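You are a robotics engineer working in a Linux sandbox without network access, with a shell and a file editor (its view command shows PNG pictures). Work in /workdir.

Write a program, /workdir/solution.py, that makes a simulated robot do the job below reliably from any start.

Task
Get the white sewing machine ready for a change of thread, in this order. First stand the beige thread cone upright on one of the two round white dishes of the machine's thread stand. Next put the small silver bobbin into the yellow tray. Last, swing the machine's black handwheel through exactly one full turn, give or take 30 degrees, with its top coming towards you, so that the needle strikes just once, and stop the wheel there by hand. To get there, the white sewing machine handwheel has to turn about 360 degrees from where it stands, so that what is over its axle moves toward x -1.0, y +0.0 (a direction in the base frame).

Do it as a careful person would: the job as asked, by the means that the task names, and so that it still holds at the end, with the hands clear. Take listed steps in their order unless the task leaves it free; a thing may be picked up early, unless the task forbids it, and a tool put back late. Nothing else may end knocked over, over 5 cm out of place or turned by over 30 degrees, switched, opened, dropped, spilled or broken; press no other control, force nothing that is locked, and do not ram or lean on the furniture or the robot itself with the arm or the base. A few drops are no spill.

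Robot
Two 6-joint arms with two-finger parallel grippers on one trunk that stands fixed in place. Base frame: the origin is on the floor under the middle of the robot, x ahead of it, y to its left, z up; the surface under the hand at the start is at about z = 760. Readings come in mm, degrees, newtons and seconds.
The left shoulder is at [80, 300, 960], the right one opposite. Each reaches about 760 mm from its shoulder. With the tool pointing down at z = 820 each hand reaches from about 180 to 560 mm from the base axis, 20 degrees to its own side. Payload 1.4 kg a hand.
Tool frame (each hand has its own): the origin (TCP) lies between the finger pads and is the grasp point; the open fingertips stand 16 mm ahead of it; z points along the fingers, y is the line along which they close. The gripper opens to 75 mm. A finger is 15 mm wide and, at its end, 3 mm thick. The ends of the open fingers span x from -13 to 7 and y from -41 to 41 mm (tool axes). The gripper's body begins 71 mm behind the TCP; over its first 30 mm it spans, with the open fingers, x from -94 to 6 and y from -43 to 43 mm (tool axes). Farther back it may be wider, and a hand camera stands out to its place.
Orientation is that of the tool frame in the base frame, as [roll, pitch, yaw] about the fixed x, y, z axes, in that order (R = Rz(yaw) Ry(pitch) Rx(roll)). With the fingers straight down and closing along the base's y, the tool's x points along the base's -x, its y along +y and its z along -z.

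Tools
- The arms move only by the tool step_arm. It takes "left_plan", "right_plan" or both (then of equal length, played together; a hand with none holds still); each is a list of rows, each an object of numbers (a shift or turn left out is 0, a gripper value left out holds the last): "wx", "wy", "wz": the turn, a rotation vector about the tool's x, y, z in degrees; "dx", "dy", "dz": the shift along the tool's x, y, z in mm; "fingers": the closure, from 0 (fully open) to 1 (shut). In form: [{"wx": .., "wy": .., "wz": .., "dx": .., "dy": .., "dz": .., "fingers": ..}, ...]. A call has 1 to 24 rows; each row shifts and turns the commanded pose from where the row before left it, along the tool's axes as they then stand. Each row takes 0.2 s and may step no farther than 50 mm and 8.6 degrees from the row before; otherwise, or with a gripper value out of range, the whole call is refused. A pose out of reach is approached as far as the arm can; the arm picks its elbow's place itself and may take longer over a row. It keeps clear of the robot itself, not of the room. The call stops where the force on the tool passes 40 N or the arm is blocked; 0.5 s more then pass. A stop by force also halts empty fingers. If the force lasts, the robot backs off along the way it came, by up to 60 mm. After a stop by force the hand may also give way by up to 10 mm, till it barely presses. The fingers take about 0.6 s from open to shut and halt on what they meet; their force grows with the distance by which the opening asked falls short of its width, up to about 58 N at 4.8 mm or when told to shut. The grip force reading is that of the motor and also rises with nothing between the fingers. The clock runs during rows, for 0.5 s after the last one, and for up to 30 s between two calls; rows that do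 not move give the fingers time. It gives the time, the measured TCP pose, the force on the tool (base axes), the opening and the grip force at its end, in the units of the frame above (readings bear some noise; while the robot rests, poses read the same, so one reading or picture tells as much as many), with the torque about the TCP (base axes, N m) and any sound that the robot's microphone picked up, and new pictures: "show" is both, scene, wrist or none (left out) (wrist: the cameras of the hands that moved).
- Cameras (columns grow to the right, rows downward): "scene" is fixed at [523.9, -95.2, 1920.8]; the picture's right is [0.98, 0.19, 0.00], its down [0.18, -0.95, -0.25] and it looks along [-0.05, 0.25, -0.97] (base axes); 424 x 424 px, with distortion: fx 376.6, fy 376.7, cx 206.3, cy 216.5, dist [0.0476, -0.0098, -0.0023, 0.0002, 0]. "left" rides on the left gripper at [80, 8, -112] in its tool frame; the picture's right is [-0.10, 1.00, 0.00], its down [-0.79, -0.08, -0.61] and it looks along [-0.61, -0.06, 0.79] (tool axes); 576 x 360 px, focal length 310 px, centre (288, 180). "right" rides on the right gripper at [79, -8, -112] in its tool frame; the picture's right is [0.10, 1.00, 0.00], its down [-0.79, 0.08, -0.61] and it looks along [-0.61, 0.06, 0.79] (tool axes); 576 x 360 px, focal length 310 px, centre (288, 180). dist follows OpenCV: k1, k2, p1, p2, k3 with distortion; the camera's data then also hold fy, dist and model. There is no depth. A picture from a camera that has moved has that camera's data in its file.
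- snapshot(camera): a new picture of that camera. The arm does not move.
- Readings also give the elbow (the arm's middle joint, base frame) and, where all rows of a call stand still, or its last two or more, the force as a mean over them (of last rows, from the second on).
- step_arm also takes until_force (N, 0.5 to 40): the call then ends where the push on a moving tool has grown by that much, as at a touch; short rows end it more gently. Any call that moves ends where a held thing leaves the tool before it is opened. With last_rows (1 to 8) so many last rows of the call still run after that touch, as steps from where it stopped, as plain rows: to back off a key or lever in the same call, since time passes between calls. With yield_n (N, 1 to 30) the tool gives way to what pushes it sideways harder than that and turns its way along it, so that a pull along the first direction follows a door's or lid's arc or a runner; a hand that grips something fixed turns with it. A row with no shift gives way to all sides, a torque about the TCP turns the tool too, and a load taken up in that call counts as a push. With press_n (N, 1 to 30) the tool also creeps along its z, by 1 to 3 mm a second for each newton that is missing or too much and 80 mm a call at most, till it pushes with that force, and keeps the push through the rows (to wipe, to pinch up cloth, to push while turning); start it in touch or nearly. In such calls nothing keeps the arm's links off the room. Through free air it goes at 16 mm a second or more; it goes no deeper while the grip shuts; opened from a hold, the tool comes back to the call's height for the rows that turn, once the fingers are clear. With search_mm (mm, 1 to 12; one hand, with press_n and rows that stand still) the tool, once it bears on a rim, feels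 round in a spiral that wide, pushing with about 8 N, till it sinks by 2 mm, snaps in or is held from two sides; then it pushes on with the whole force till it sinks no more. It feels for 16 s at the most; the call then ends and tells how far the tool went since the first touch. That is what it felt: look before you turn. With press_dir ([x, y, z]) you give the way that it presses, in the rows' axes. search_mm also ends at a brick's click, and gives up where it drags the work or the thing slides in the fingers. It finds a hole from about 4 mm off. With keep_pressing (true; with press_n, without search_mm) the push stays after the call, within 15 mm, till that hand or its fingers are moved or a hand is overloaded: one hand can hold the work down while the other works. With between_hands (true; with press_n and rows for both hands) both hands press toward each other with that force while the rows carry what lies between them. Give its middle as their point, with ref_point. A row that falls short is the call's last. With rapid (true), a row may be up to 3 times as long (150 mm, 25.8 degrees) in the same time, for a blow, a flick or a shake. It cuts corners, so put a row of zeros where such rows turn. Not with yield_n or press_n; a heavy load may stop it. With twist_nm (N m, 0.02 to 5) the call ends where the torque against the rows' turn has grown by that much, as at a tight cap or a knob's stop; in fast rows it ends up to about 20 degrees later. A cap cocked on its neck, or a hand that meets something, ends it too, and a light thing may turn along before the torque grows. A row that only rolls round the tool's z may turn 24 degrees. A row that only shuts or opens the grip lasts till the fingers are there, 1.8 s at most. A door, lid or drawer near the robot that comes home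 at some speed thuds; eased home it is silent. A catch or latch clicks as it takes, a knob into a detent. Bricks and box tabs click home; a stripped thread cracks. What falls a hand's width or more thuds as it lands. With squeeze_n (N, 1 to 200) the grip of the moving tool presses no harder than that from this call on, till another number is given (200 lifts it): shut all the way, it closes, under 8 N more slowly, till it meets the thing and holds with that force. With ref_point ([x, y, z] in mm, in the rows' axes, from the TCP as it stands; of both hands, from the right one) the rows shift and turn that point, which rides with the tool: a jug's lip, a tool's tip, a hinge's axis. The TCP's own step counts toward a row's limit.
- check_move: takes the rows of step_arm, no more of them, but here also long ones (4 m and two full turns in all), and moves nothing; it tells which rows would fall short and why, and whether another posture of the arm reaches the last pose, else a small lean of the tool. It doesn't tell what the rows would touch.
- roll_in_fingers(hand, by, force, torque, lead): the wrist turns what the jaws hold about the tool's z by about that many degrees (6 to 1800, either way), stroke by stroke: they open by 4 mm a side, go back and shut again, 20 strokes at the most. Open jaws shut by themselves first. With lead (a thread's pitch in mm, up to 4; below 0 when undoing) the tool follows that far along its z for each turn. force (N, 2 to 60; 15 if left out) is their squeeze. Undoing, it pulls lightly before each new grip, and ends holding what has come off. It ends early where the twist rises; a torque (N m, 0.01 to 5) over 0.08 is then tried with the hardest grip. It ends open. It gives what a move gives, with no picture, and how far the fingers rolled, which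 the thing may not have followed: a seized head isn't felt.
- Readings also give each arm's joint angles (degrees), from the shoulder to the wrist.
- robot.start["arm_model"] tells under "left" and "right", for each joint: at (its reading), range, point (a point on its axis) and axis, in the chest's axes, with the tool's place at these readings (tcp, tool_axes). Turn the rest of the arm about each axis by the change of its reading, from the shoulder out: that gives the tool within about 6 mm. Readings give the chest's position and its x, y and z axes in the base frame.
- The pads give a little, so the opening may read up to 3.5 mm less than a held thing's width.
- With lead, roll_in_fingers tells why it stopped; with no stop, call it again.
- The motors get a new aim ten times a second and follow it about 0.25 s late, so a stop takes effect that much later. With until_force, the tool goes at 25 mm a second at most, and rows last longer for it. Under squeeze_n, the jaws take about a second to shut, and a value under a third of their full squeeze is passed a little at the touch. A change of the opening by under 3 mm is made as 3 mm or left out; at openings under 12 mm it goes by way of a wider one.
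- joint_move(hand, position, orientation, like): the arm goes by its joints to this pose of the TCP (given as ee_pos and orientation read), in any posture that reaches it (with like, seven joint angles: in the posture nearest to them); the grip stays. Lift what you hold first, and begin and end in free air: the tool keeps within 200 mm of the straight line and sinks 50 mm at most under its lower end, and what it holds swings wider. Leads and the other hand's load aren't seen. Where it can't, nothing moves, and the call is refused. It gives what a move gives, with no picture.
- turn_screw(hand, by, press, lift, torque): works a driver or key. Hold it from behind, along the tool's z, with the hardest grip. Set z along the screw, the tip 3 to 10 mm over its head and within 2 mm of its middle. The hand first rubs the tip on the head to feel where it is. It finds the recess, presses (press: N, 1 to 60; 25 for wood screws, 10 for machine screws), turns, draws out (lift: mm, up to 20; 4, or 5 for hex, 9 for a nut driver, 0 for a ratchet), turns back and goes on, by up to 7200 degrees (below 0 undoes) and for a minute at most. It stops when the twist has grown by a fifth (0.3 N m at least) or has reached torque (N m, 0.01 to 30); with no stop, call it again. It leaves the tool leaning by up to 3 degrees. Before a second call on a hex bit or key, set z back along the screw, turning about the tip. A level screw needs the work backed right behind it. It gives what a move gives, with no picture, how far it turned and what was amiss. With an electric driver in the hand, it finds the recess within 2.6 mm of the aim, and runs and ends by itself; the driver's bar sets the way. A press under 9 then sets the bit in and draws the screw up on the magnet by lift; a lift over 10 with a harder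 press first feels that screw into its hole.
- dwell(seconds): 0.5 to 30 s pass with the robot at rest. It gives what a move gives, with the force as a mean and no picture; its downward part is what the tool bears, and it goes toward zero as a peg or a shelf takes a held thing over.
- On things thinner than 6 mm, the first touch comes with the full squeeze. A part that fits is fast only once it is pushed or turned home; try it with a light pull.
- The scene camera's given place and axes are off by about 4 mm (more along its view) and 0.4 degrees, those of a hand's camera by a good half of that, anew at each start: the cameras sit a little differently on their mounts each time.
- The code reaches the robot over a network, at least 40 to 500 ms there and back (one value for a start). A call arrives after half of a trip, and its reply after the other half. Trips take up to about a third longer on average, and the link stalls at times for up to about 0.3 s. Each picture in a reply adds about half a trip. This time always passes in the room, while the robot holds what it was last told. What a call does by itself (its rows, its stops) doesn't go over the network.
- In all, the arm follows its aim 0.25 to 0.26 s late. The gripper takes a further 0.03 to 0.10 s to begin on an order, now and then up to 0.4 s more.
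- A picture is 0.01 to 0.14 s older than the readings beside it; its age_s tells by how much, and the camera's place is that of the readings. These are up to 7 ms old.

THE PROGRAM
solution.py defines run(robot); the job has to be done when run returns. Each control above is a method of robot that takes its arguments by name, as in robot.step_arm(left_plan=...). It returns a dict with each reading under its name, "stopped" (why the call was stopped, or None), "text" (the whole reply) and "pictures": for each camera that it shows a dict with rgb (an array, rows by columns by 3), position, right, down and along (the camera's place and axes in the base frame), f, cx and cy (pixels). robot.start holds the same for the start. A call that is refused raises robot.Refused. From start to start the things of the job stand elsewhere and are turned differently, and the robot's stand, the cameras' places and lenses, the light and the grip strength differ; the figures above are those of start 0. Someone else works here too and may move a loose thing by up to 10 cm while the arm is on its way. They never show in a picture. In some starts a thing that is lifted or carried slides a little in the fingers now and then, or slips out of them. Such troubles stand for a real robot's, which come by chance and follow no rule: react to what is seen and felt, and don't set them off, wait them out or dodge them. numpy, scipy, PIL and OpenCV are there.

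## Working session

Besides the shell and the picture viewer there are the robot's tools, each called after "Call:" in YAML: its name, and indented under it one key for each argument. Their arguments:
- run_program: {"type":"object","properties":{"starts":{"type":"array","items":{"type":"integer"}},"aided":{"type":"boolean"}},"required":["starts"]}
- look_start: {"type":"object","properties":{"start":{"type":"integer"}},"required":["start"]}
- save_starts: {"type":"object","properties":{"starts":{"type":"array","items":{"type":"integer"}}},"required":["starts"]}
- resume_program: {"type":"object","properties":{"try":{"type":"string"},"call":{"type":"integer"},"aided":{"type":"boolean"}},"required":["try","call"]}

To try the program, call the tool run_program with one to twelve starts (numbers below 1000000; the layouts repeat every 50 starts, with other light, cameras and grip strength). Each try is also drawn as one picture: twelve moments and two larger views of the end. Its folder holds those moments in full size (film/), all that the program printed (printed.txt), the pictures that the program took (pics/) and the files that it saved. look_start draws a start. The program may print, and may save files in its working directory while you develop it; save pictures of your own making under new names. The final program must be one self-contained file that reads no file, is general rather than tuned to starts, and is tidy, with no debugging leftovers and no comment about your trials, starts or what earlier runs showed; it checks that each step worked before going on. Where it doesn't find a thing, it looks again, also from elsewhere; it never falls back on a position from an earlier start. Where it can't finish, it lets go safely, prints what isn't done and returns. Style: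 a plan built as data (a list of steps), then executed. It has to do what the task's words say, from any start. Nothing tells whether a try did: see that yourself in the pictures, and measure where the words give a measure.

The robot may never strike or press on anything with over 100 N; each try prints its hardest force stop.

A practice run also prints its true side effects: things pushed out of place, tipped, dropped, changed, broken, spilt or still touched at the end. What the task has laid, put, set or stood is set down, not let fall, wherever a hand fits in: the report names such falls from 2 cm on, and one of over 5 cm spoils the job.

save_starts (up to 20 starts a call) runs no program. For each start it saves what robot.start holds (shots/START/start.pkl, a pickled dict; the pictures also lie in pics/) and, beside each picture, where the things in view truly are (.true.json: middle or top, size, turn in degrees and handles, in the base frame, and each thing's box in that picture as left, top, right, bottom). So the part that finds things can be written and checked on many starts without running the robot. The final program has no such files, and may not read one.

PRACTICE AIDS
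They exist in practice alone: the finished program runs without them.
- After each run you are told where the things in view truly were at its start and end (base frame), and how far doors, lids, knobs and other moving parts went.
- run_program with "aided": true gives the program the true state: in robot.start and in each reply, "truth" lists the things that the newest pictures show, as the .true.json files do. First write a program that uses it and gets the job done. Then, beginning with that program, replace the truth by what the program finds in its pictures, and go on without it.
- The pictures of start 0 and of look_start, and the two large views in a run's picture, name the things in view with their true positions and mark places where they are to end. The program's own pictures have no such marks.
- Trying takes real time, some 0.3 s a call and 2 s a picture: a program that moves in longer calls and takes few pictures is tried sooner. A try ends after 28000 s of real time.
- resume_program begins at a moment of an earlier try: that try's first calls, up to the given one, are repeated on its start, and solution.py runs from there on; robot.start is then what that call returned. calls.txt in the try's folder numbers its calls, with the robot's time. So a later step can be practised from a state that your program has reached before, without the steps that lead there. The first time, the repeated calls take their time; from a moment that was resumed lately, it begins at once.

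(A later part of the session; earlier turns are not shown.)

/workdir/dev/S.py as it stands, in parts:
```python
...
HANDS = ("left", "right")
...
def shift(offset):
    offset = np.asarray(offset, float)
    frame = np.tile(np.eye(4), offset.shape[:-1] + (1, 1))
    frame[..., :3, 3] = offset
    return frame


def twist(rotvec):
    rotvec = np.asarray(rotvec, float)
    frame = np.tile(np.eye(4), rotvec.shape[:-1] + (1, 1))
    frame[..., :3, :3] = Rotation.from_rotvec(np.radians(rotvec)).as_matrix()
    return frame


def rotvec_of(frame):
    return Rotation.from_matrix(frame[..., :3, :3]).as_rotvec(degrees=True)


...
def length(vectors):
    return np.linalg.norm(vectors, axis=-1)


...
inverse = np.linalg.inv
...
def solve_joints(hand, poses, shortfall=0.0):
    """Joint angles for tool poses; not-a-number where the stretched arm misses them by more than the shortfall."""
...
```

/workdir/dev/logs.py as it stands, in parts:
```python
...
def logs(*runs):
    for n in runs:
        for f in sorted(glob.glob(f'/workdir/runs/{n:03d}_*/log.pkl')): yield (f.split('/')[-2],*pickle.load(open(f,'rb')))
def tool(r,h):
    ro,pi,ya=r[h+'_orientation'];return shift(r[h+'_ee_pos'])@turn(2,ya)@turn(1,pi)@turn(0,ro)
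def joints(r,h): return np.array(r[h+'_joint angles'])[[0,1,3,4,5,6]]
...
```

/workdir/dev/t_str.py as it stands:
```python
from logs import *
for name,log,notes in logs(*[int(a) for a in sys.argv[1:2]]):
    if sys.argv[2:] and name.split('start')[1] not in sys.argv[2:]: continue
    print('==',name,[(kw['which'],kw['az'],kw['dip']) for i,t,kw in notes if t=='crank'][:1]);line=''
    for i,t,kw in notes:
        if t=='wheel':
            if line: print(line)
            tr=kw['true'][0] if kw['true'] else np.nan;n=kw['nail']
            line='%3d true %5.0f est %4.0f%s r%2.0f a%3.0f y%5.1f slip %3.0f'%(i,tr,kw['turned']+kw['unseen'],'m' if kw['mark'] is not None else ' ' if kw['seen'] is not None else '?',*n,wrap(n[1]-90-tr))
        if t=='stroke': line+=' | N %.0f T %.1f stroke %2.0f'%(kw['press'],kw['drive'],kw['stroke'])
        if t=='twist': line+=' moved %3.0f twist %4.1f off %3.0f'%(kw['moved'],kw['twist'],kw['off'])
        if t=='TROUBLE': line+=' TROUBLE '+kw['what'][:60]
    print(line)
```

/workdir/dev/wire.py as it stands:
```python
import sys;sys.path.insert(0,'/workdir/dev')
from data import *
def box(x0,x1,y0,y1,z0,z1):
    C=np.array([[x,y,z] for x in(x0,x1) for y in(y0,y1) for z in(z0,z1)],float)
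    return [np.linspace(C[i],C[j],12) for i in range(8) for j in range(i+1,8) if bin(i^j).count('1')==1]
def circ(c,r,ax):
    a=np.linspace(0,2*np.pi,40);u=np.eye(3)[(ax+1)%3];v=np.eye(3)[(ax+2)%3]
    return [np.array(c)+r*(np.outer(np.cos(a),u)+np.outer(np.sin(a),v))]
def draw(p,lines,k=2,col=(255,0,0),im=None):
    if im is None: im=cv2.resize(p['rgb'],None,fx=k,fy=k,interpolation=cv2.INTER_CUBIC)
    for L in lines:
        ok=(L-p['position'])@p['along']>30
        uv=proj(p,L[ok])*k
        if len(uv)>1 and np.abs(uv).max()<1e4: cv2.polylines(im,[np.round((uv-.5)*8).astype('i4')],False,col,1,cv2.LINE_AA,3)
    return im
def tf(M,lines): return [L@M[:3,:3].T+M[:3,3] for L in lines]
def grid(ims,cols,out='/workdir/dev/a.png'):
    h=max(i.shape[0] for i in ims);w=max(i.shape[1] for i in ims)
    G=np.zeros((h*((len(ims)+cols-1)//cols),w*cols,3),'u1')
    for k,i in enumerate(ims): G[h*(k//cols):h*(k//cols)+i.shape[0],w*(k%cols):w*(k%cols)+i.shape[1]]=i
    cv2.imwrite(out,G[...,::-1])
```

```bash
cd /workdir/dev; python t_str.py 26 41; python - <<'E'
from logs import *
for name,log,notes in logs(26):
    if name.endswith('41'):
        for i in (125,127,141):print(i,log[i][0],len(log[i][1].get('right_plan',[])),log[i][2].get('text')[:400])
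E
```

```text
== 026_start41 [('right', np.float64(60.0), np.float64(5.0))]
 97 true    -0 est    0m r39 a 87 y-73.1 slip  -3
101 true    -0 est   -1m r38 a 91 y-20.2 slip   1
104 true     0 est    3m r40 a 90 y  0.0 slip  -0 | N 9 T 2.3 stroke 25 moved  16 twist  6.2 off  43
106 true    15 est   21m r41 a106 y  0.0 slip   1 | N 9 T 2.7 stroke 25 moved  20 twist  5.5 off  36
108 true    35 est   43m r41 a126 y -0.0 slip   0 | N 9 T 2.9 stroke 25 moved  22 twist  4.8 off  30
110 true    58 est   65? r41 a147 y  0.0 slip  -1 | N 9 T 3.0 stroke 25 moved  21 twist  5.2 off  30
112 true    78 est   93m r39 a168 y  0.0 slip  -0 | N 9 T 3.2 stroke 25 moved  24 twist  6.9 off  41
114 true   101 est  117  r38 a192 y  0.0 slip   1 | N 9 T 3.2 stroke 25 moved  26 twist  9.4 off  56
116 true   124 est  143? r36 a218 y -0.0 slip   4 | N 9 T 3.2 stroke 25 moved  53 twist  9.8 off  61
118 true   170 est  196  r34 a271 y -0.0 slip  11 | N 9 T 2.1 stroke 25 moved  18 twist 10.7 off  74
120 true   184 est  214  r34 a289 y -0.0 slip  15 | N 9 T 2.3 stroke 25 moved  14 twist 11.2 off  80
122 true   196 est  228  r34 a302 y -0.0 slip  17 | N 9 T 2.8 stroke 25 moved  19 twist 11.5 off  80
124 true   213 est  210m r35 a321 y  0.0 slip  18 | N 12 T 3.0 stroke 25 moved   8 twist  0.0 off   0
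126 true   233 est  230m r36 a329 y  0.0 slip   6 | N 11 T 3.7 stroke 25 moved   2 twist  0.0 off   0
128 true   240 est  236m r34 a331 y  0.0 slip   2 | N 11 T 4.6 stroke 25 moved  -3 twist  0.0 off   0
130 true   240 est  237m r31 a328 y -0.0 slip  -2 | N 10 T 5.8 stroke 25 moved  -4 twist  0.0 off   0
132 true   240 est  238m r27 a325 y -0.0 slip  -5 | N 11 T 6.9 stroke 25 moved  -3 twist  0.0 off   0
134 true   240 est  237m r24 a321 y  0.0 slip  -9 | N 13 T 8.0 stroke 25 moved  -4 twist  0.0 off   0
136 true   241 est  237m r22 a318 y  0.0 slip -13 | N 14 T 9.0 stroke 25 moved  -6 twist  0.0 off   0
138 true   241 est  237m r18 a312 y -0.0 slip -19 | N 14 T 9.0 stroke 25 moved  -7 twist  0.0 off   0
140 true   241 est  237m r15 a304 y -0.0 slip -26 | N 14 T 9.0 stroke 25 moved -12 twist  0.0 off   0
142 true   241 est  238m r12 a293 y -0.0 slip -38 TROUBLE the fingertips have slid from their place on the wheel
153 true   241 est  237m r38 a 84 y-70.0 slip 113
157 true   241 est  238m r39 a331 y-19.1 slip  -0
160 true   239 est  236m r41 a332 y  0.0 slip   2 | N 9 T 2.3 stroke 25 moved  22 twist  9.9 off  73
162 true   265 est  262m r46 a354 y  0.0 slip  -1 | N 9 T 2.4 stroke 25 moved  21 twist  9.7 off  70
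164 true   294 est  292m r48 a 15 y  0.0 slip  -8 | N 9 T 2.6 stroke 25 moved  25 twist  8.9 off  66
166 true   326 est  323m r48 a 40 y  0.0 slip -16 | N 9 T 2.6 stroke 15 moved  15 twist  8.5 off  63
168 true   342 est  343m r49 a 55 y  0.0 slip -18 | N 9 T 2.6 stroke  7 moved  10 twist  8.1 off  59
170 true   353 est  353m r49 a 65 y  0.0 slip -18 | N 9 T 2.5 stroke  7 moved  12 twist  7.2 off  55
172 true   367 est  368m r50 a 77 y -0.0 slip -20
178 true   367 est  367m r39 a 85 y-68.9 slip -12
125 step_arm 13 time: 183.5
left_ee_pos: [229.2, 416.5, 1030.5]
left_orientation: [-179.6, 12.4, -145.4]
left_ft_force: [-0.7, -0.3, 0.9]
left_ft_torque: [0.02, 0.0, 0.0]
left_opening: 74.6
left_grasp_force: 0.0
left_joint angles: [-34.8, -15.0, 0.0, 105.1, 77.5, 89.6, -0.2]
left_elbow: [20.0, 273.1, 1214.9]
right_ee_pos: [546.9, 226.7, 1040.2]
right_orientation: [-166.9, 85.4, -108.4]
right_ft_force: [-0.4, -1.3
127 step_arm 24 time: 189.5
left_ee_pos: [229.7, 416.0, 1030.6]
left_orientation: [-179.7, 12.4, -145.6]
left_ft_force: [-1.1, -0.2, -0.8]
left_ft_torque: [-0.01, 0.0, -0.05]
left_opening: 74.6
left_grasp_force: 0.0
left_joint angles: [-34.6, -15.0, 0.0, 105.1, 77.5, 89.6, -0.2]
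left_elbow: [20.0, 273.1, 1214.9]
right_ee_pos: [545.4, 226.2, 1039.5]
right_orientation: [-172.7, 84.9, -113.1]
right_ft_force: [4.6, 4
141 step_arm 24 time: 231.3
left_ee_pos: [229.6, 416.2, 1030.7]
left_orientation: [-179.7, 12.4, -145.5]
left_ft_force: [0.4, -0.1, 0.1]
left_ft_torque: [0.0, -0.02, -0.02]
left_opening: 74.6
left_grasp_force: 0.2
left_joint angles: [-34.7, -15.0, 0.0, 105.0, 77.5, 89.6, -0.2]
left_elbow: [20.0, 273.1, 1214.9]
right_ee_pos: [539.5, 224.8, 1013.9]
right_orientation: [170.4, 83.9, -129.3]
right_ft_force: [-1.8, -0.
```

```bash
cd /workdir/dev; python - <<'E'
from logs import *
for name,log,notes in logs(26):
    if name.endswith('41'):
        for i in range(115,143,2):
            r=log[i][2];print(i,len(log[i][1].get('right_plan',[])),r.get('stopped'),np.array(r['right_ft_force']),np.array(r['right_joint angles']))
        print(log[127][2]['text'])
E
```

```text
115 8 None [ -6.2 -11.8  -2.7] [ 43.7  58.2   0.   57.8 -20.9  74.5  -1.5]
117 7 None [ -7.5 -14.3  -3. ] [ 43.   59.2   0.   51.6 -18.   73.8  -1.6]
119 9 None [ 5.  -5.9 -3. ] [ 42.9  59.2   0.   47.3 -11.8  73.   -1.4]
121 7 None [14.2  2.  -1.6] [ 43.1  58.3   0.   47.6 -11.2  73.1  -1.3]
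123 9 None [11.3 -2.4 -1. ] [ 43.5  56.3   0.   49.4 -11.3  73.3  -1.2]
125 13 stopped in row 13 (right hand): the arm was blocked (hand on something outside); the commanded pose is now the measured one [-0.4 -1.3 -0.1] [ 44.1  53.8   0.   52.9 -12.1  75.7  -2.2]
127 24 stopped in row 24 (right hand): the arm was blocked (hand on something outside); the commanded pose is now the measured one [4.6 4.3 0.8] [ 43.8  53.8   0.   52.6 -11.1  74.3  -2.1]
129 24 stopped in row 24 (right hand): the arm was blocked (hand on something outside); the commanded pose is now the measured one [3.4 2.6 0.9] [ 43.8  53.8   0.   53.2 -11.4  74.3  -2. ]
131 24 stopped in row 24 (right hand): the arm was blocked (hand on something outside); the commanded pose is now the measured one [ 2.8  2.3 -0.2] [ 43.8  53.7   0.   54.1 -12.1  74.4  -1.8]
133 24 stopped in row 24 (right hand): the arm was blocked (hand on something outside); the commanded pose is now the measured one [-6.3 -8.1  1.3] [ 43.8  53.6   0.   55.1 -12.9  74.1  -1.5]
135 24 stopped in row 24 (right hand): the arm was blocked (hand on something outside); the commanded pose is now the measured one [4.6 3.4 0.1] [ 43.7  53.5   0.   56.  -13.8  73.9  -1.2]
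137 24 stopped in row 24 (right hand): the arm was blocked (hand on something outside); the commanded pose is now the measured one [2.8 2.8 0.3] [ 43.8  53.4   0.   56.8 -14.6  73.9  -1.1]
139 24 stopped in row 24 (right hand): the arm was blocked (hand on something outside); the commanded pose is now the measured one [ 1.2  0.5 -0.6] [ 43.8  53.4   0.   57.4 -14.8  73.6  -1. ]
141 24 stopped in row 24 (right hand): the arm was blocked (hand on something outside); the commanded pose is now the measured one [-1.8 -0.9 -0.6] [ 43.8  53.4   0.   58.2 -15.3  73.5  -0.8]
time: 189.5
left_ee_pos: [229.7, 416.0, 1030.6]
left_orientation: [-179.7, 12.4, -145.6]
left_ft_force: [-1.1, -0.2, -0.8]
left_ft_torque: [-0.01, 0.0, -0.05]
left_opening: 74.6
left_grasp_force: 0.0
left_joint angles: [-34.6, -15.0, 0.0, 105.1, 77.5, 89.6, -0.2]
left_elbow: [20.0, 273.1, 1214.9]
right_ee_pos: [545.4, 226.2, 1039.5]
right_orientation: [-172.7, 84.9, -113.1]
right_ft_force: [4.6, 4.3, 0.8]
right_ft_torque: [-0.16, 0.01, -0.04]
right_opening: 0.0
right_grasp_force: 0.0
right_joint angles: [43.8, 53.8, 0.0, 52.6, -11.1, 74.3, -2.1]
right_elbow: [228.2, -139.0, 1115.9]
right joints allow a turn about the tool's z of: [110.0, -110.0]
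chest position: [0.0, -0.1, 960.2]
chest axes: [[1.0, 0.0, 0.0], [0.0, 1.0, 0.0001], [0.0, -0.0001, 1.0]]
stops so far: 2
stopped in row 24 (right hand): the arm was blocked (hand on something outside); the commanded pose is now the measured one
```

```bash
cd /workdir/dev; cat > t_blk.py <<'E'
from logs import *
rows_=[]
for name,log,notes in logs(*range(15,27)):
    r={};cmd={}
    for i,(c,kw,rep) in enumerate(log):
        prev=dict(r);r.update(rep)
        for h in HANDS:
            if h not in cmd and h+'_ee_pos' in r: cmd[h]=tool(r,h)
            if c=='step_arm' and h+'_plan' in kw:
                worst=0
                for row in kw[h+'_plan']:
                    cmd[h]=cmd[h]@shift([row.get(k,0) for k in('dx','dy','dz')])@twist([row.get(k,0) for k in('wx','wy','wz')])
                st=rep.get('stopped') or ''
                T=tool(r,h);e=inverse(T)@cmd[h]
                dj=solve_joints(h,cmd[h],np.inf)-joints(r,h)
                if 'blocked' in st or length(e[:3,3])>68 and not st:
                    rows_.append((length(e[:3,3]),name,i,length(rotvec_of(e)),dj,len(kw[h+'_plan']),st[:18],length(T[:3,3]-tool(prev,h)[:3,3])))
                if st or 'out of reach' in rep.get('text',''): cmd[h]=T
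for x in sorted(rows_,key=lambda x:x[0]): print('%.0f'%x[0],x[1],x[2],'rot %.0f'%x[3],x[4],x[5],x[6],'moved %.0f'%x[7])
E
python t_blk.py | tail -70
```

```text
82 015_start3 89 rot 11 [ 5.2  2.  -1.5 -4.3 -5.6  1.1] 9  moved 7
82 021_start20 114 rot 14 [ 5.9 -0.9 -0.1 -3.8 -7.6  1.7] 4  moved 30
82 015_start5 106 rot 14 [ 4.8 -2.  -1.7 -4.  -7.3  1.4] 2  moved 3
82 021_start3 156 rot 11 [ 4.4 -0.  -3.4 -2.8 -5.2  0.9] 11  moved 10
82 026_start41 137 rot 13 [ 3.6 -1.3 -1.9 -4.7 -6.6  1.3] 24 stopped in row 24  moved 4
82 021_start31 269 rot 13 [ 4.4 -1.1 -0.8 -6.5 -6.7  1.6] 5  moved 14
83 021_start31 267 rot 13 [ 4.  -1.1 -1.9 -7.7 -4.4  1.1] 5  moved 3
83 022_start31 38 rot 14 [ 3.9 -0.8 -1.6 -6.2 -7.5  1.8] 8  moved 12
83 022_start3 31 rot 12 [ 3.6 -1.5 -2.  -4.5 -6.2  1.5] 7  moved 6
83 015_start9 82 rot 13 [ 5.6 -1.6 -1.9 -2.9 -6.3  0.7] 9  moved 3
83 015_start1 138 rot 15 [ 4.9 -1.2 -2.  -5.8 -7.8  0.9] 2  moved 1
83 021_start31 504 rot 13 [ 4.3 -1.4 -1.1 -6.4 -5.7  1.3] 5  moved 9
85 021_start31 243 rot 13 [ 4.  -1.3 -2.1 -7.1 -4.9  1.1] 5  moved 2
85 021_start31 546 rot 13 [ 4.2 -2.4 -0.4 -5.9 -6.3  1.4] 5  moved 7
86 022_start3 45 rot 12 [ 5.3  0.8 -0.8  1.5 -6.7  2.2] 9  moved 18
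86 021_start31 480 rot 13 [ 4.4 -1.7 -0.9 -6.2 -5.7  1.5] 5  moved 5
86 021_start31 406 rot 13 [ 4.2 -2.  -1.3 -6.6 -5.1  1.3] 5  moved 6
87 021_start31 146 rot 14 [ 3.6 -1.4 -2.7 -7.1 -5.2  1.2] 4  moved 9
87 026_start41 135 rot 14 [ 4.1 -1.3 -1.7 -4.9 -7.2  1.5] 24 stopped in row 24  moved 3
87 021_start31 382 rot 14 [ 4.1 -1.9 -1.7 -6.  -5.9  1.2] 5  moved 7
87 024_start25 120 rot 13 [ 5.2  1.2  1.3  1.  -7.   2.2] 9  moved 16
88 021_start31 430 rot 13 [ 4.2 -1.9 -1.6 -6.5 -5.   1.2] 5  moved 3
88 021_start31 320 rot 14 [ 4.3 -1.7 -1.3 -6.9 -5.8  1.3] 5  moved 4
88 022_start31 32 rot 14 [ 2.7 -1.8 -3.  -6.9 -5.7  1.3] 6  moved 4
88 022_start3 43 rot 12 [ 5.4 -0.3 -1.6 -0.9 -6.5  1.8] 6  moved 9
89 022_start31 36 rot 15 [ 3.6 -1.4 -2.1 -6.9 -6.7  1.6] 7  moved 10
89 021_start31 344 rot 14 [ 4.4 -1.8 -1.3 -7.  -5.3  1.4] 5  moved 3
89 021_start20 112 rot 15 [ 5.6 -2.  -1.2 -5.  -8.   1.5] 4  moved 9
89 021_start31 219 rot 14 [ 4.1 -1.7 -2.3 -6.5 -5.3  1.2] 5  moved 4
90 021_start3 134 rot 14 [ 4.9  1.3 -1.9 -4.5 -8.6  1.4] 7  moved 42
91 022_start31 34 rot 15 [ 3.  -1.6 -2.6 -8.  -5.9  1.4] 8  moved 10
91 021_start3 282 rot 13 [ 4.3  3.5 -1.1  5.1 -6.5  1.1] 7  moved 20
92 022_start3 33 rot 14 [ 3.7 -2.1 -1.7 -5.6 -6.2  1.5] 7  moved 3
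93 022_start3 42 rot 13 [ 5.1 -0.9 -2.4 -2.6 -6.6  1.6] 24  moved 13
94 026_start41 133 rot 15 [ 4.4 -1.2 -2.1 -4.9 -8.2  1.9] 24 stopped in row 24  moved 4
94 021_start3 158 rot 12 [ 5.  -1.6 -2.6 -1.6 -6.3  1.1] 4  moved 3
94 021_start3 197 rot 13 [ 5.6  2.2 -0.4  3.1 -6.5  1.9] 6  moved 16
94 021_start3 272 rot 13 [ 5.7  2.3 -0.4  2.8 -6.2  2.3] 6  moved 17
95 021_start3 160 rot 13 [ 5.2 -1.1 -2.5 -1.5 -6.8  1.3] 6  moved 22
95 024_start25 118 rot 14 [ 5.7  0.4  1.3 -0.2 -8.2  2.6] 9  moved 13
96 021_start3 199 rot 14 [ 5.2  2.8  0.1  4.2 -6.1  1.8] 5  moved 6
96 026_start41 127 rot 15 [ 5.  -0.2 -2.  -3.9 -9.3  2.7] 24 stopped in row 24  moved 2
96 021_start3 205 rot 14 [ 4.1  3.8 -0.8  6.5 -6.2  1. ] 5  moved 19
96 021_start3 201 rot 13 [ 4.7  4.2  0.1  3.4 -5.3  1.4] 4  moved 2
97 021_start3 195 rot 13 [ 6.1  1.6 -0.8  1.6 -7.   2. ] 6  moved 19
97 024_start25 114 rot 14 [ 5.9 -1.1  0.2 -2.6 -7.6  1.8] 9  moved 14
97 021_start3 270 rot 14 [ 6.1  1.6 -0.9  1.8 -7.   2.3] 6  moved 18
98 021_start3 193 rot 14 [ 6.1  0.7 -1.3  0.7 -7.5  1.7] 5  moved 24
98 021_start3 278 rot 13 [ 4.7  5.3 -1.2  3.1 -5.5  1.8] 4  moved 3
98 021_start3 268 rot 14 [ 6.   0.9 -1.4  0.4 -7.5  2.1] 5  moved 26
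99 024_start25 116 rot 14 [ 6.  -0.4  0.6 -0.7 -8.4  2. ] 7  moved 12
99 021_start3 189 rot 13 [ 5.8 -0.7 -3.  -1.9 -5.6  0.6] 11  moved 2
100 022_start3 39 rot 14 [ 4.1 -1.8 -3.1 -6.  -5.2  1.1] 24  moved 16
100 026_start41 131 rot 16 [ 4.8 -1.1 -1.8 -4.9 -9.5  2.4] 24 stopped in row 24  moved 4
100 021_start3 266 rot 13 [ 6.1 -0.3 -1.6 -1.5 -6.8  1.2] 11  moved 10
100 021_start3 191 rot 14 [ 6.  -0.  -2.1 -1.4 -7.3  0.9] 5  moved 28
100 026_start41 129 rot 16 [ 5.  -0.7 -1.9 -4.3 -9.6  2.7] 24 stopped in row 24  moved 4
101 021_start3 203 rot 14 [ 4.5  4.6 -0.7  5.7 -5.1  1.1] 4  moved 15
101 021_start3 274 rot 14 [ 5.8  2.9 -0.2  3.9 -6.2  2.3] 6  moved 7
102 021_start3 276 rot 14 [ 5.4  4.  -0.5  3.8 -6.1  2.2] 3  moved 2
103 022_start3 37 rot 16 [ 3.6 -1.9 -2.8 -8.6 -5.4  1.2] 24 stopped in row 24  moved 6
105 026_start41 125 rot 16 [  5.8  -1.   -0.   -2.4 -10.    3. ] 13 stopped in row 13  moved 7
106 022_start3 40 rot 16 [ 4.9 -1.8 -2.4 -5.9 -7.3  2.1] 6 stopped in row 6 ( moved 4
106 021_start3 162 rot 16 [ 5.8 -0.8 -2.2 -2.2 -9.6  2.3] 7 stopped in row 7 ( moved 11
106 022_start3 35 rot 16 [ 4.2 -2.5 -1.6 -7.4 -7.8  2. ] 7 stopped in row 7 ( moved 4
107 021_start3 280 rot 15 [ 5.1  4.2 -0.5  5.8 -6.   1.4] 4  moved 24
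109 021_start3 239 rot 16 [ 6.1 -0.3 -2.7 -1.9 -8.9  2. ] 12 stopped in row 12  moved 10
112 021_start3 312 rot 16 [ 6.1 -0.7 -2.9 -3.3 -8.1  1.5] 12 stopped in row 12  moved 8
121 015_start3 91 rot 18 [ 6.3 -1.  -2.9 -5.8 -9.2  2.3] 14 stopped in row 14  moved 8
221 026_start32 81 rot 57 [-61.9   3.9 -22.8  16.1   4.9  -6. ] 24  moved 123
```

```bash
cd /workdir; cat dev/build.py; cat dev/harness.py; python - <<'E'
import sys;sys.path.insert(0,'dev')
from logs import *
for name,log,notes in logs(24,26):
    out=[]
    for k,(i,tag,kw) in enumerate(notes):
        if tag=='stroke' and k+1<len(notes) and notes[k+1][1]=='twist':
            out.append((notes[k+1][2]['twist'],kw['press'],kw['drive']))
    print(name,np.array(max(out)))
E
```

```text
import glob,sys,re
def text(dev=True):
    s=''.join(open(f).read() for f in sorted(glob.glob('/workdir/src/?_*.py')))
    return s if dev else ''.join(l for l in s.splitlines(True) if not l.rstrip().endswith('# DEV'))
if __name__=='__main__':
    open('/workdir/dev/S.py','w').write(text())
    if len(sys.argv)>1:
        if sys.argv[1]=='final': open('/workdir/solution.py','w').write(text(False))
        else:
            extra=open(sys.argv[2]).read() if len(sys.argv)>2 else ''
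            open('/workdir/solution.py','w').write(text()+extra+"\n\nimport sys;sys.path.insert(0,'/workdir/dev')\nimport harness\nrun=harness.wrapped(run)\n")
"""dev only: logs every reply and builds solution.py"""
import pickle,time,traceback,numpy as np
class Logged:
    def __init__(s,robot): s._r=robot;s.start=robot.start;s.Refused=robot.Refused;s.log=[('start',{},robot.start)];s.notes=[]
    def __getattr__(s,name):
        f=getattr(s._r,name)
        def g(**kw):
            r=f(**kw);s.log.append((name,kw,r));return r
        return g
    def note(s,tag,**kw): s.notes.append((len(s.log)-1,tag,kw))
    def save(s): pickle.dump((s.log,s.notes),open('log.pkl','wb'))
def wrapped(run):
    def go(robot):
        np.set_printoptions(precision=1,suppress=True,linewidth=170)
        L=Logged(robot)
        try: run(L)
        except Exception: traceback.print_exc(limit=-4)
        finally: L.save()
    return go
024_start16 [14.9 11.8  3.9]
024_start17 [8.7 9.8 2.6]
024_start18 [8.9 9.4 3.6]
024_start19 [ 9.1 10.5  3.4]
024_start21 [7.3 9.3 2.4]
024_start22 [13.7 11.4  3.1]
024_start23 [8.2 9.  2. ]
024_start24 [13.6 11.3  3. ]
024_start25 [14.5 12.7  3.3]
024_start26 [8.3 9.  2.4]
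026_start22 [14.2 11.5  3.6]
026_start27 [10.  10.3  2.9]
026_start28 [ 8.7 10.5  2.9]
026_start29 [7.4 9.3 2.8]
026_start30 [ 8.4 10.9  3.3]
026_start32 [7.2 9.  2. ]
026_start38 [10.2 10.3  4.1]
026_start41 [11.5  9.   2.8]
026_start42 [9.5 9.9 1.4]
```

```bash
cd /workdir/dev; python t_str.py 24 16 25; python t_str.py 26 22
```

```text
== 024_start16 [('left', np.float64(60.0), np.float64(15.0))]
 77 true    -0 est    0m r40 a 92 y-68.2 slip   2
 80 true    -0 est    1m r38 a 92 y-20.2 slip   2
 83 true    -0 est    7m r39 a 93 y  0.0 slip   3 | N 9 T 2.3 stroke 25 moved  24 twist  7.8 off  35
 85 true    27 est   32m r40 a117 y -0.0 slip   1 | N 9 T 2.3 stroke 25 moved  23 twist  7.2 off  33
 87 true    54 est   59m r40 a140 y -0.0 slip  -4 | N 9 T 2.4 stroke 25 moved  22 twist  6.9 off  34
 89 true    79 est   81  r39 a162 y -0.0 slip  -7 | N 9 T 2.6 stroke 25 moved  23 twist  6.9 off  36
 91 true   104 est  104? r36 a185 y -0.0 slip  -9 | N 9 T 2.6 stroke 25 moved  26 twist  7.9 off  40
 93 true   130 est  130? r32 a211 y -0.0 slip  -9 | N 9 T 2.6 stroke 25 moved  30 twist  8.9 off  44
 95 true   156 est  160  r29 a240 y -0.0 slip  -6 | N 9 T 2.4 stroke 25 moved  18 twist  9.6 off  50
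 97 true   169 est  177  r27 a258 y  0.0 slip  -1 | N 9 T 2.7 stroke 25 moved  15 twist 10.0 off  54
 99 true   180 est  192  r26 a273 y  0.0 slip   3 | N 9 T 3.1 stroke 25 moved  20 twist 10.7 off  55
101 true   194 est  190m r26 a293 y -0.0 slip   8 | N 11 T 3.3 stroke 25 moved  18 twist 12.8 off  64
103 true   208 est  204m r26 a310 y -0.0 slip  12 | N 11 T 3.6 stroke 25 moved  21 twist 13.7 off  64
105 true   224 est  219m r27 a332 y  0.0 slip  17 | N 12 T 3.7 stroke 25 moved  20 twist 14.6 off  65
107 true   241 est  236m r28 a352 y -0.0 slip  21 | N 12 T 3.9 stroke 25 moved  21 twist 14.9 off  63
109 true   258 est  253m r29 a 13 y -0.0 slip  25 | N 12 T 4.1 stroke 25 moved  24 twist 14.5 off  60
111 true   281 est  278m r33 a 37 y -0.0 slip  26 | N 12 T 4.2 stroke 25 moved  29 twist 12.2 off  54
113 true   311 est  310m r36 a 66 y  0.0 slip  24 | N 12 T 4.0 stroke 20 moved  31 twist 10.5 off  48
115 true   347 est  350m r40 a 96 y -0.0 slip  19 | N 11 T 3.6 stroke  7 moved  11 twist  9.8 off  44
117 true   360 est  364m r41 a107 y  0.0 slip  17
122 true   361 est  361m r40 a 89 y-68.9 slip  -2
== 024_start25 [('right', np.float64(65.0), np.float64(5.0))]
 86 true    -0 est    0m r38 a 92 y-70.8 slip   2
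 90 true    -0 est    0m r39 a 89 y-18.7 slip  -1
 93 true     3 est    7m r42 a 90 y -0.0 slip  -2 | N 9 T 2.3 stroke 25 moved  18 twist  5.8 off  41
 95 true    19 est   25m r42 a109 y -0.0 slip  -1 | N 9 T 2.6 stroke 25 moved  20 twist  5.2 off  34
 97 true    41 est   49m r42 a129 y  0.0 slip  -3 | N 9 T 2.8 stroke 25 moved  21 twist  4.5 off  29
 99 true    63 est   70? r40 a150 y -0.0 slip  -3 | N 9 T 2.9 stroke 25 moved  22 twist  5.1 off  31
101 true    85 est   99m r38 a172 y -0.0 slip  -3 | N 9 T 3.0 stroke 25 moved  27 twist  7.1 off  41
103 true   110 est  126? r35 a199 y  0.0 slip  -0 | N 9 T 2.9 stroke 25 moved  36 twist  8.9 off  55
105 true   140 est  162? r32 a235 y -0.0 slip   6 | N 9 T 2.5 stroke 25 moved  38 twist 10.0 off  64
107 true   171 est  201  r32 a274 y  0.0 slip  13 | N 9 T 2.0 stroke 25 moved  10 twist 10.4 off  74
109 true   178 est  210  r31 a284 y -0.0 slip  16 | N 9 T 2.6 stroke 25 moved  11 twist 11.0 off  80
111 true   186 est  221  r31 a295 y  0.0 slip  18 | N 9 T 3.1 stroke 25 moved  22 twist 11.3 off  80
113 true   205 est  200m r34 a317 y  0.0 slip  22 | N 12 T 3.2 stroke 25 moved  23 twist 13.8 off  97
115 true   225 est  220m r37 a340 y -0.0 slip  24 | N 13 T 3.3 stroke 25 moved  17 twist 14.5 off  99
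117 true   249 est  243m r40 a357 y  0.0 slip  19 | N 12 T 3.6 stroke 25 moved  18 twist 14.2 off  95
119 true   276 est  273m r43 a 15 y -0.0 slip   9 | N 11 T 3.9 stroke 25 moved  21 twist 13.0 off  87
121 true   312 est  310m r44 a 36 y  0.0 slip  -6 | N 10 T 4.1 stroke 20 moved  21 twist 11.0 off  77
123 true   337 est  337m r43 a 57 y  0.0 slip -10 | N 10 T 4.0 stroke  9 moved  26 twist  8.6 off  64
125 true   368 est  368m r44 a 84 y  0.0 slip -14
131 true   371 est  370m r38 a 92 y-70.1 slip  -9
== 026_start22 [('left', np.float64(60.0), np.float64(15.0))]
 TROUBLE the bobbin is not where it seemed to be
105 true    -0 est    0m r39 a 92 y-67.3 slip   2
108 true    -0 est    2m r38 a102 y-20.3 slip  12
111 true     0 est    3m r39 a104 y -0.0 slip  14 | N 9 T 2.3 stroke 25 moved  24 twist  7.6 off  33
113 true    26 est   33m r40 a129 y  0.0 slip  13 | N 9 T 2.3 stroke 25 moved  23 twist  7.0 off  33
115 true    51 est   60m r40 a152 y  0.0 slip  10 | N 9 T 2.4 stroke 25 moved  22 twist  7.0 off  34
117 true    75 est   82  r39 a174 y  0.0 slip   9 | N 9 T 2.5 stroke 25 moved  26 twist  7.7 off  37
119 true   102 est  108  r36 a200 y  0.0 slip   8 | N 9 T 2.5 stroke 25 moved  33 twist  8.7 off  41
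121 true   131 est  141  r33 a232 y -0.0 slip  11 | N 9 T 2.2 stroke 25 moved  32 twist  9.5 off  46
123 true   159 est  173  r33 a265 y -0.0 slip  15 | N 9 T 1.9 stroke 25 moved  13 twist  9.7 off  52
125 true   169 est  186  r33 a278 y -0.0 slip  19 | N 9 T 2.4 stroke 25 moved  14 twist 10.3 off  55
127 true   181 est  176m r33 a291 y -0.0 slip  21 | N 11 T 2.8 stroke 25 moved  18 twist 12.6 off  63
129 true   197 est  190m r33 a309 y  0.0 slip  23 | N 11 T 3.1 stroke 25 moved  20 twist 13.6 off  64
131 true   214 est  207m r34 a329 y -0.0 slip  25 | N 11 T 3.3 stroke 25 moved  19 twist 14.2 off  64
133 true   233 est  225m r34 a348 y  0.0 slip  25 | N 12 T 3.6 stroke 25 moved  22 twist 14.2 off  61
135 true   253 est  245m r34 a 10 y  0.0 slip  27 | N 12 T 3.7 stroke 25 moved  22 twist 13.7 off  58
137 true   273 est  268m r36 a 31 y -0.0 slip  28 | N 12 T 3.8 stroke 25 moved  29 twist 11.8 off  52
139 true   302 est  300m r37 a 61 y -0.0 slip  29 | N 11 T 3.6 stroke 24 moved  30 twist 10.0 off  46
141 true   334 est  334m r40 a 91 y  0.0 slip  27 | N 11 T 3.4 stroke 10 moved  12 twist  9.4 off  43
143 true   346 est  348m r41 a103 y  0.0 slip  27 | N 11 T 3.3 stroke  7 moved   8 twist  9.1 off  41
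145 true   356 est  357m r41 a111 y  0.0 slip  25
150 true   358 est  358m r38 a 90 y-67.8 slip   3
```

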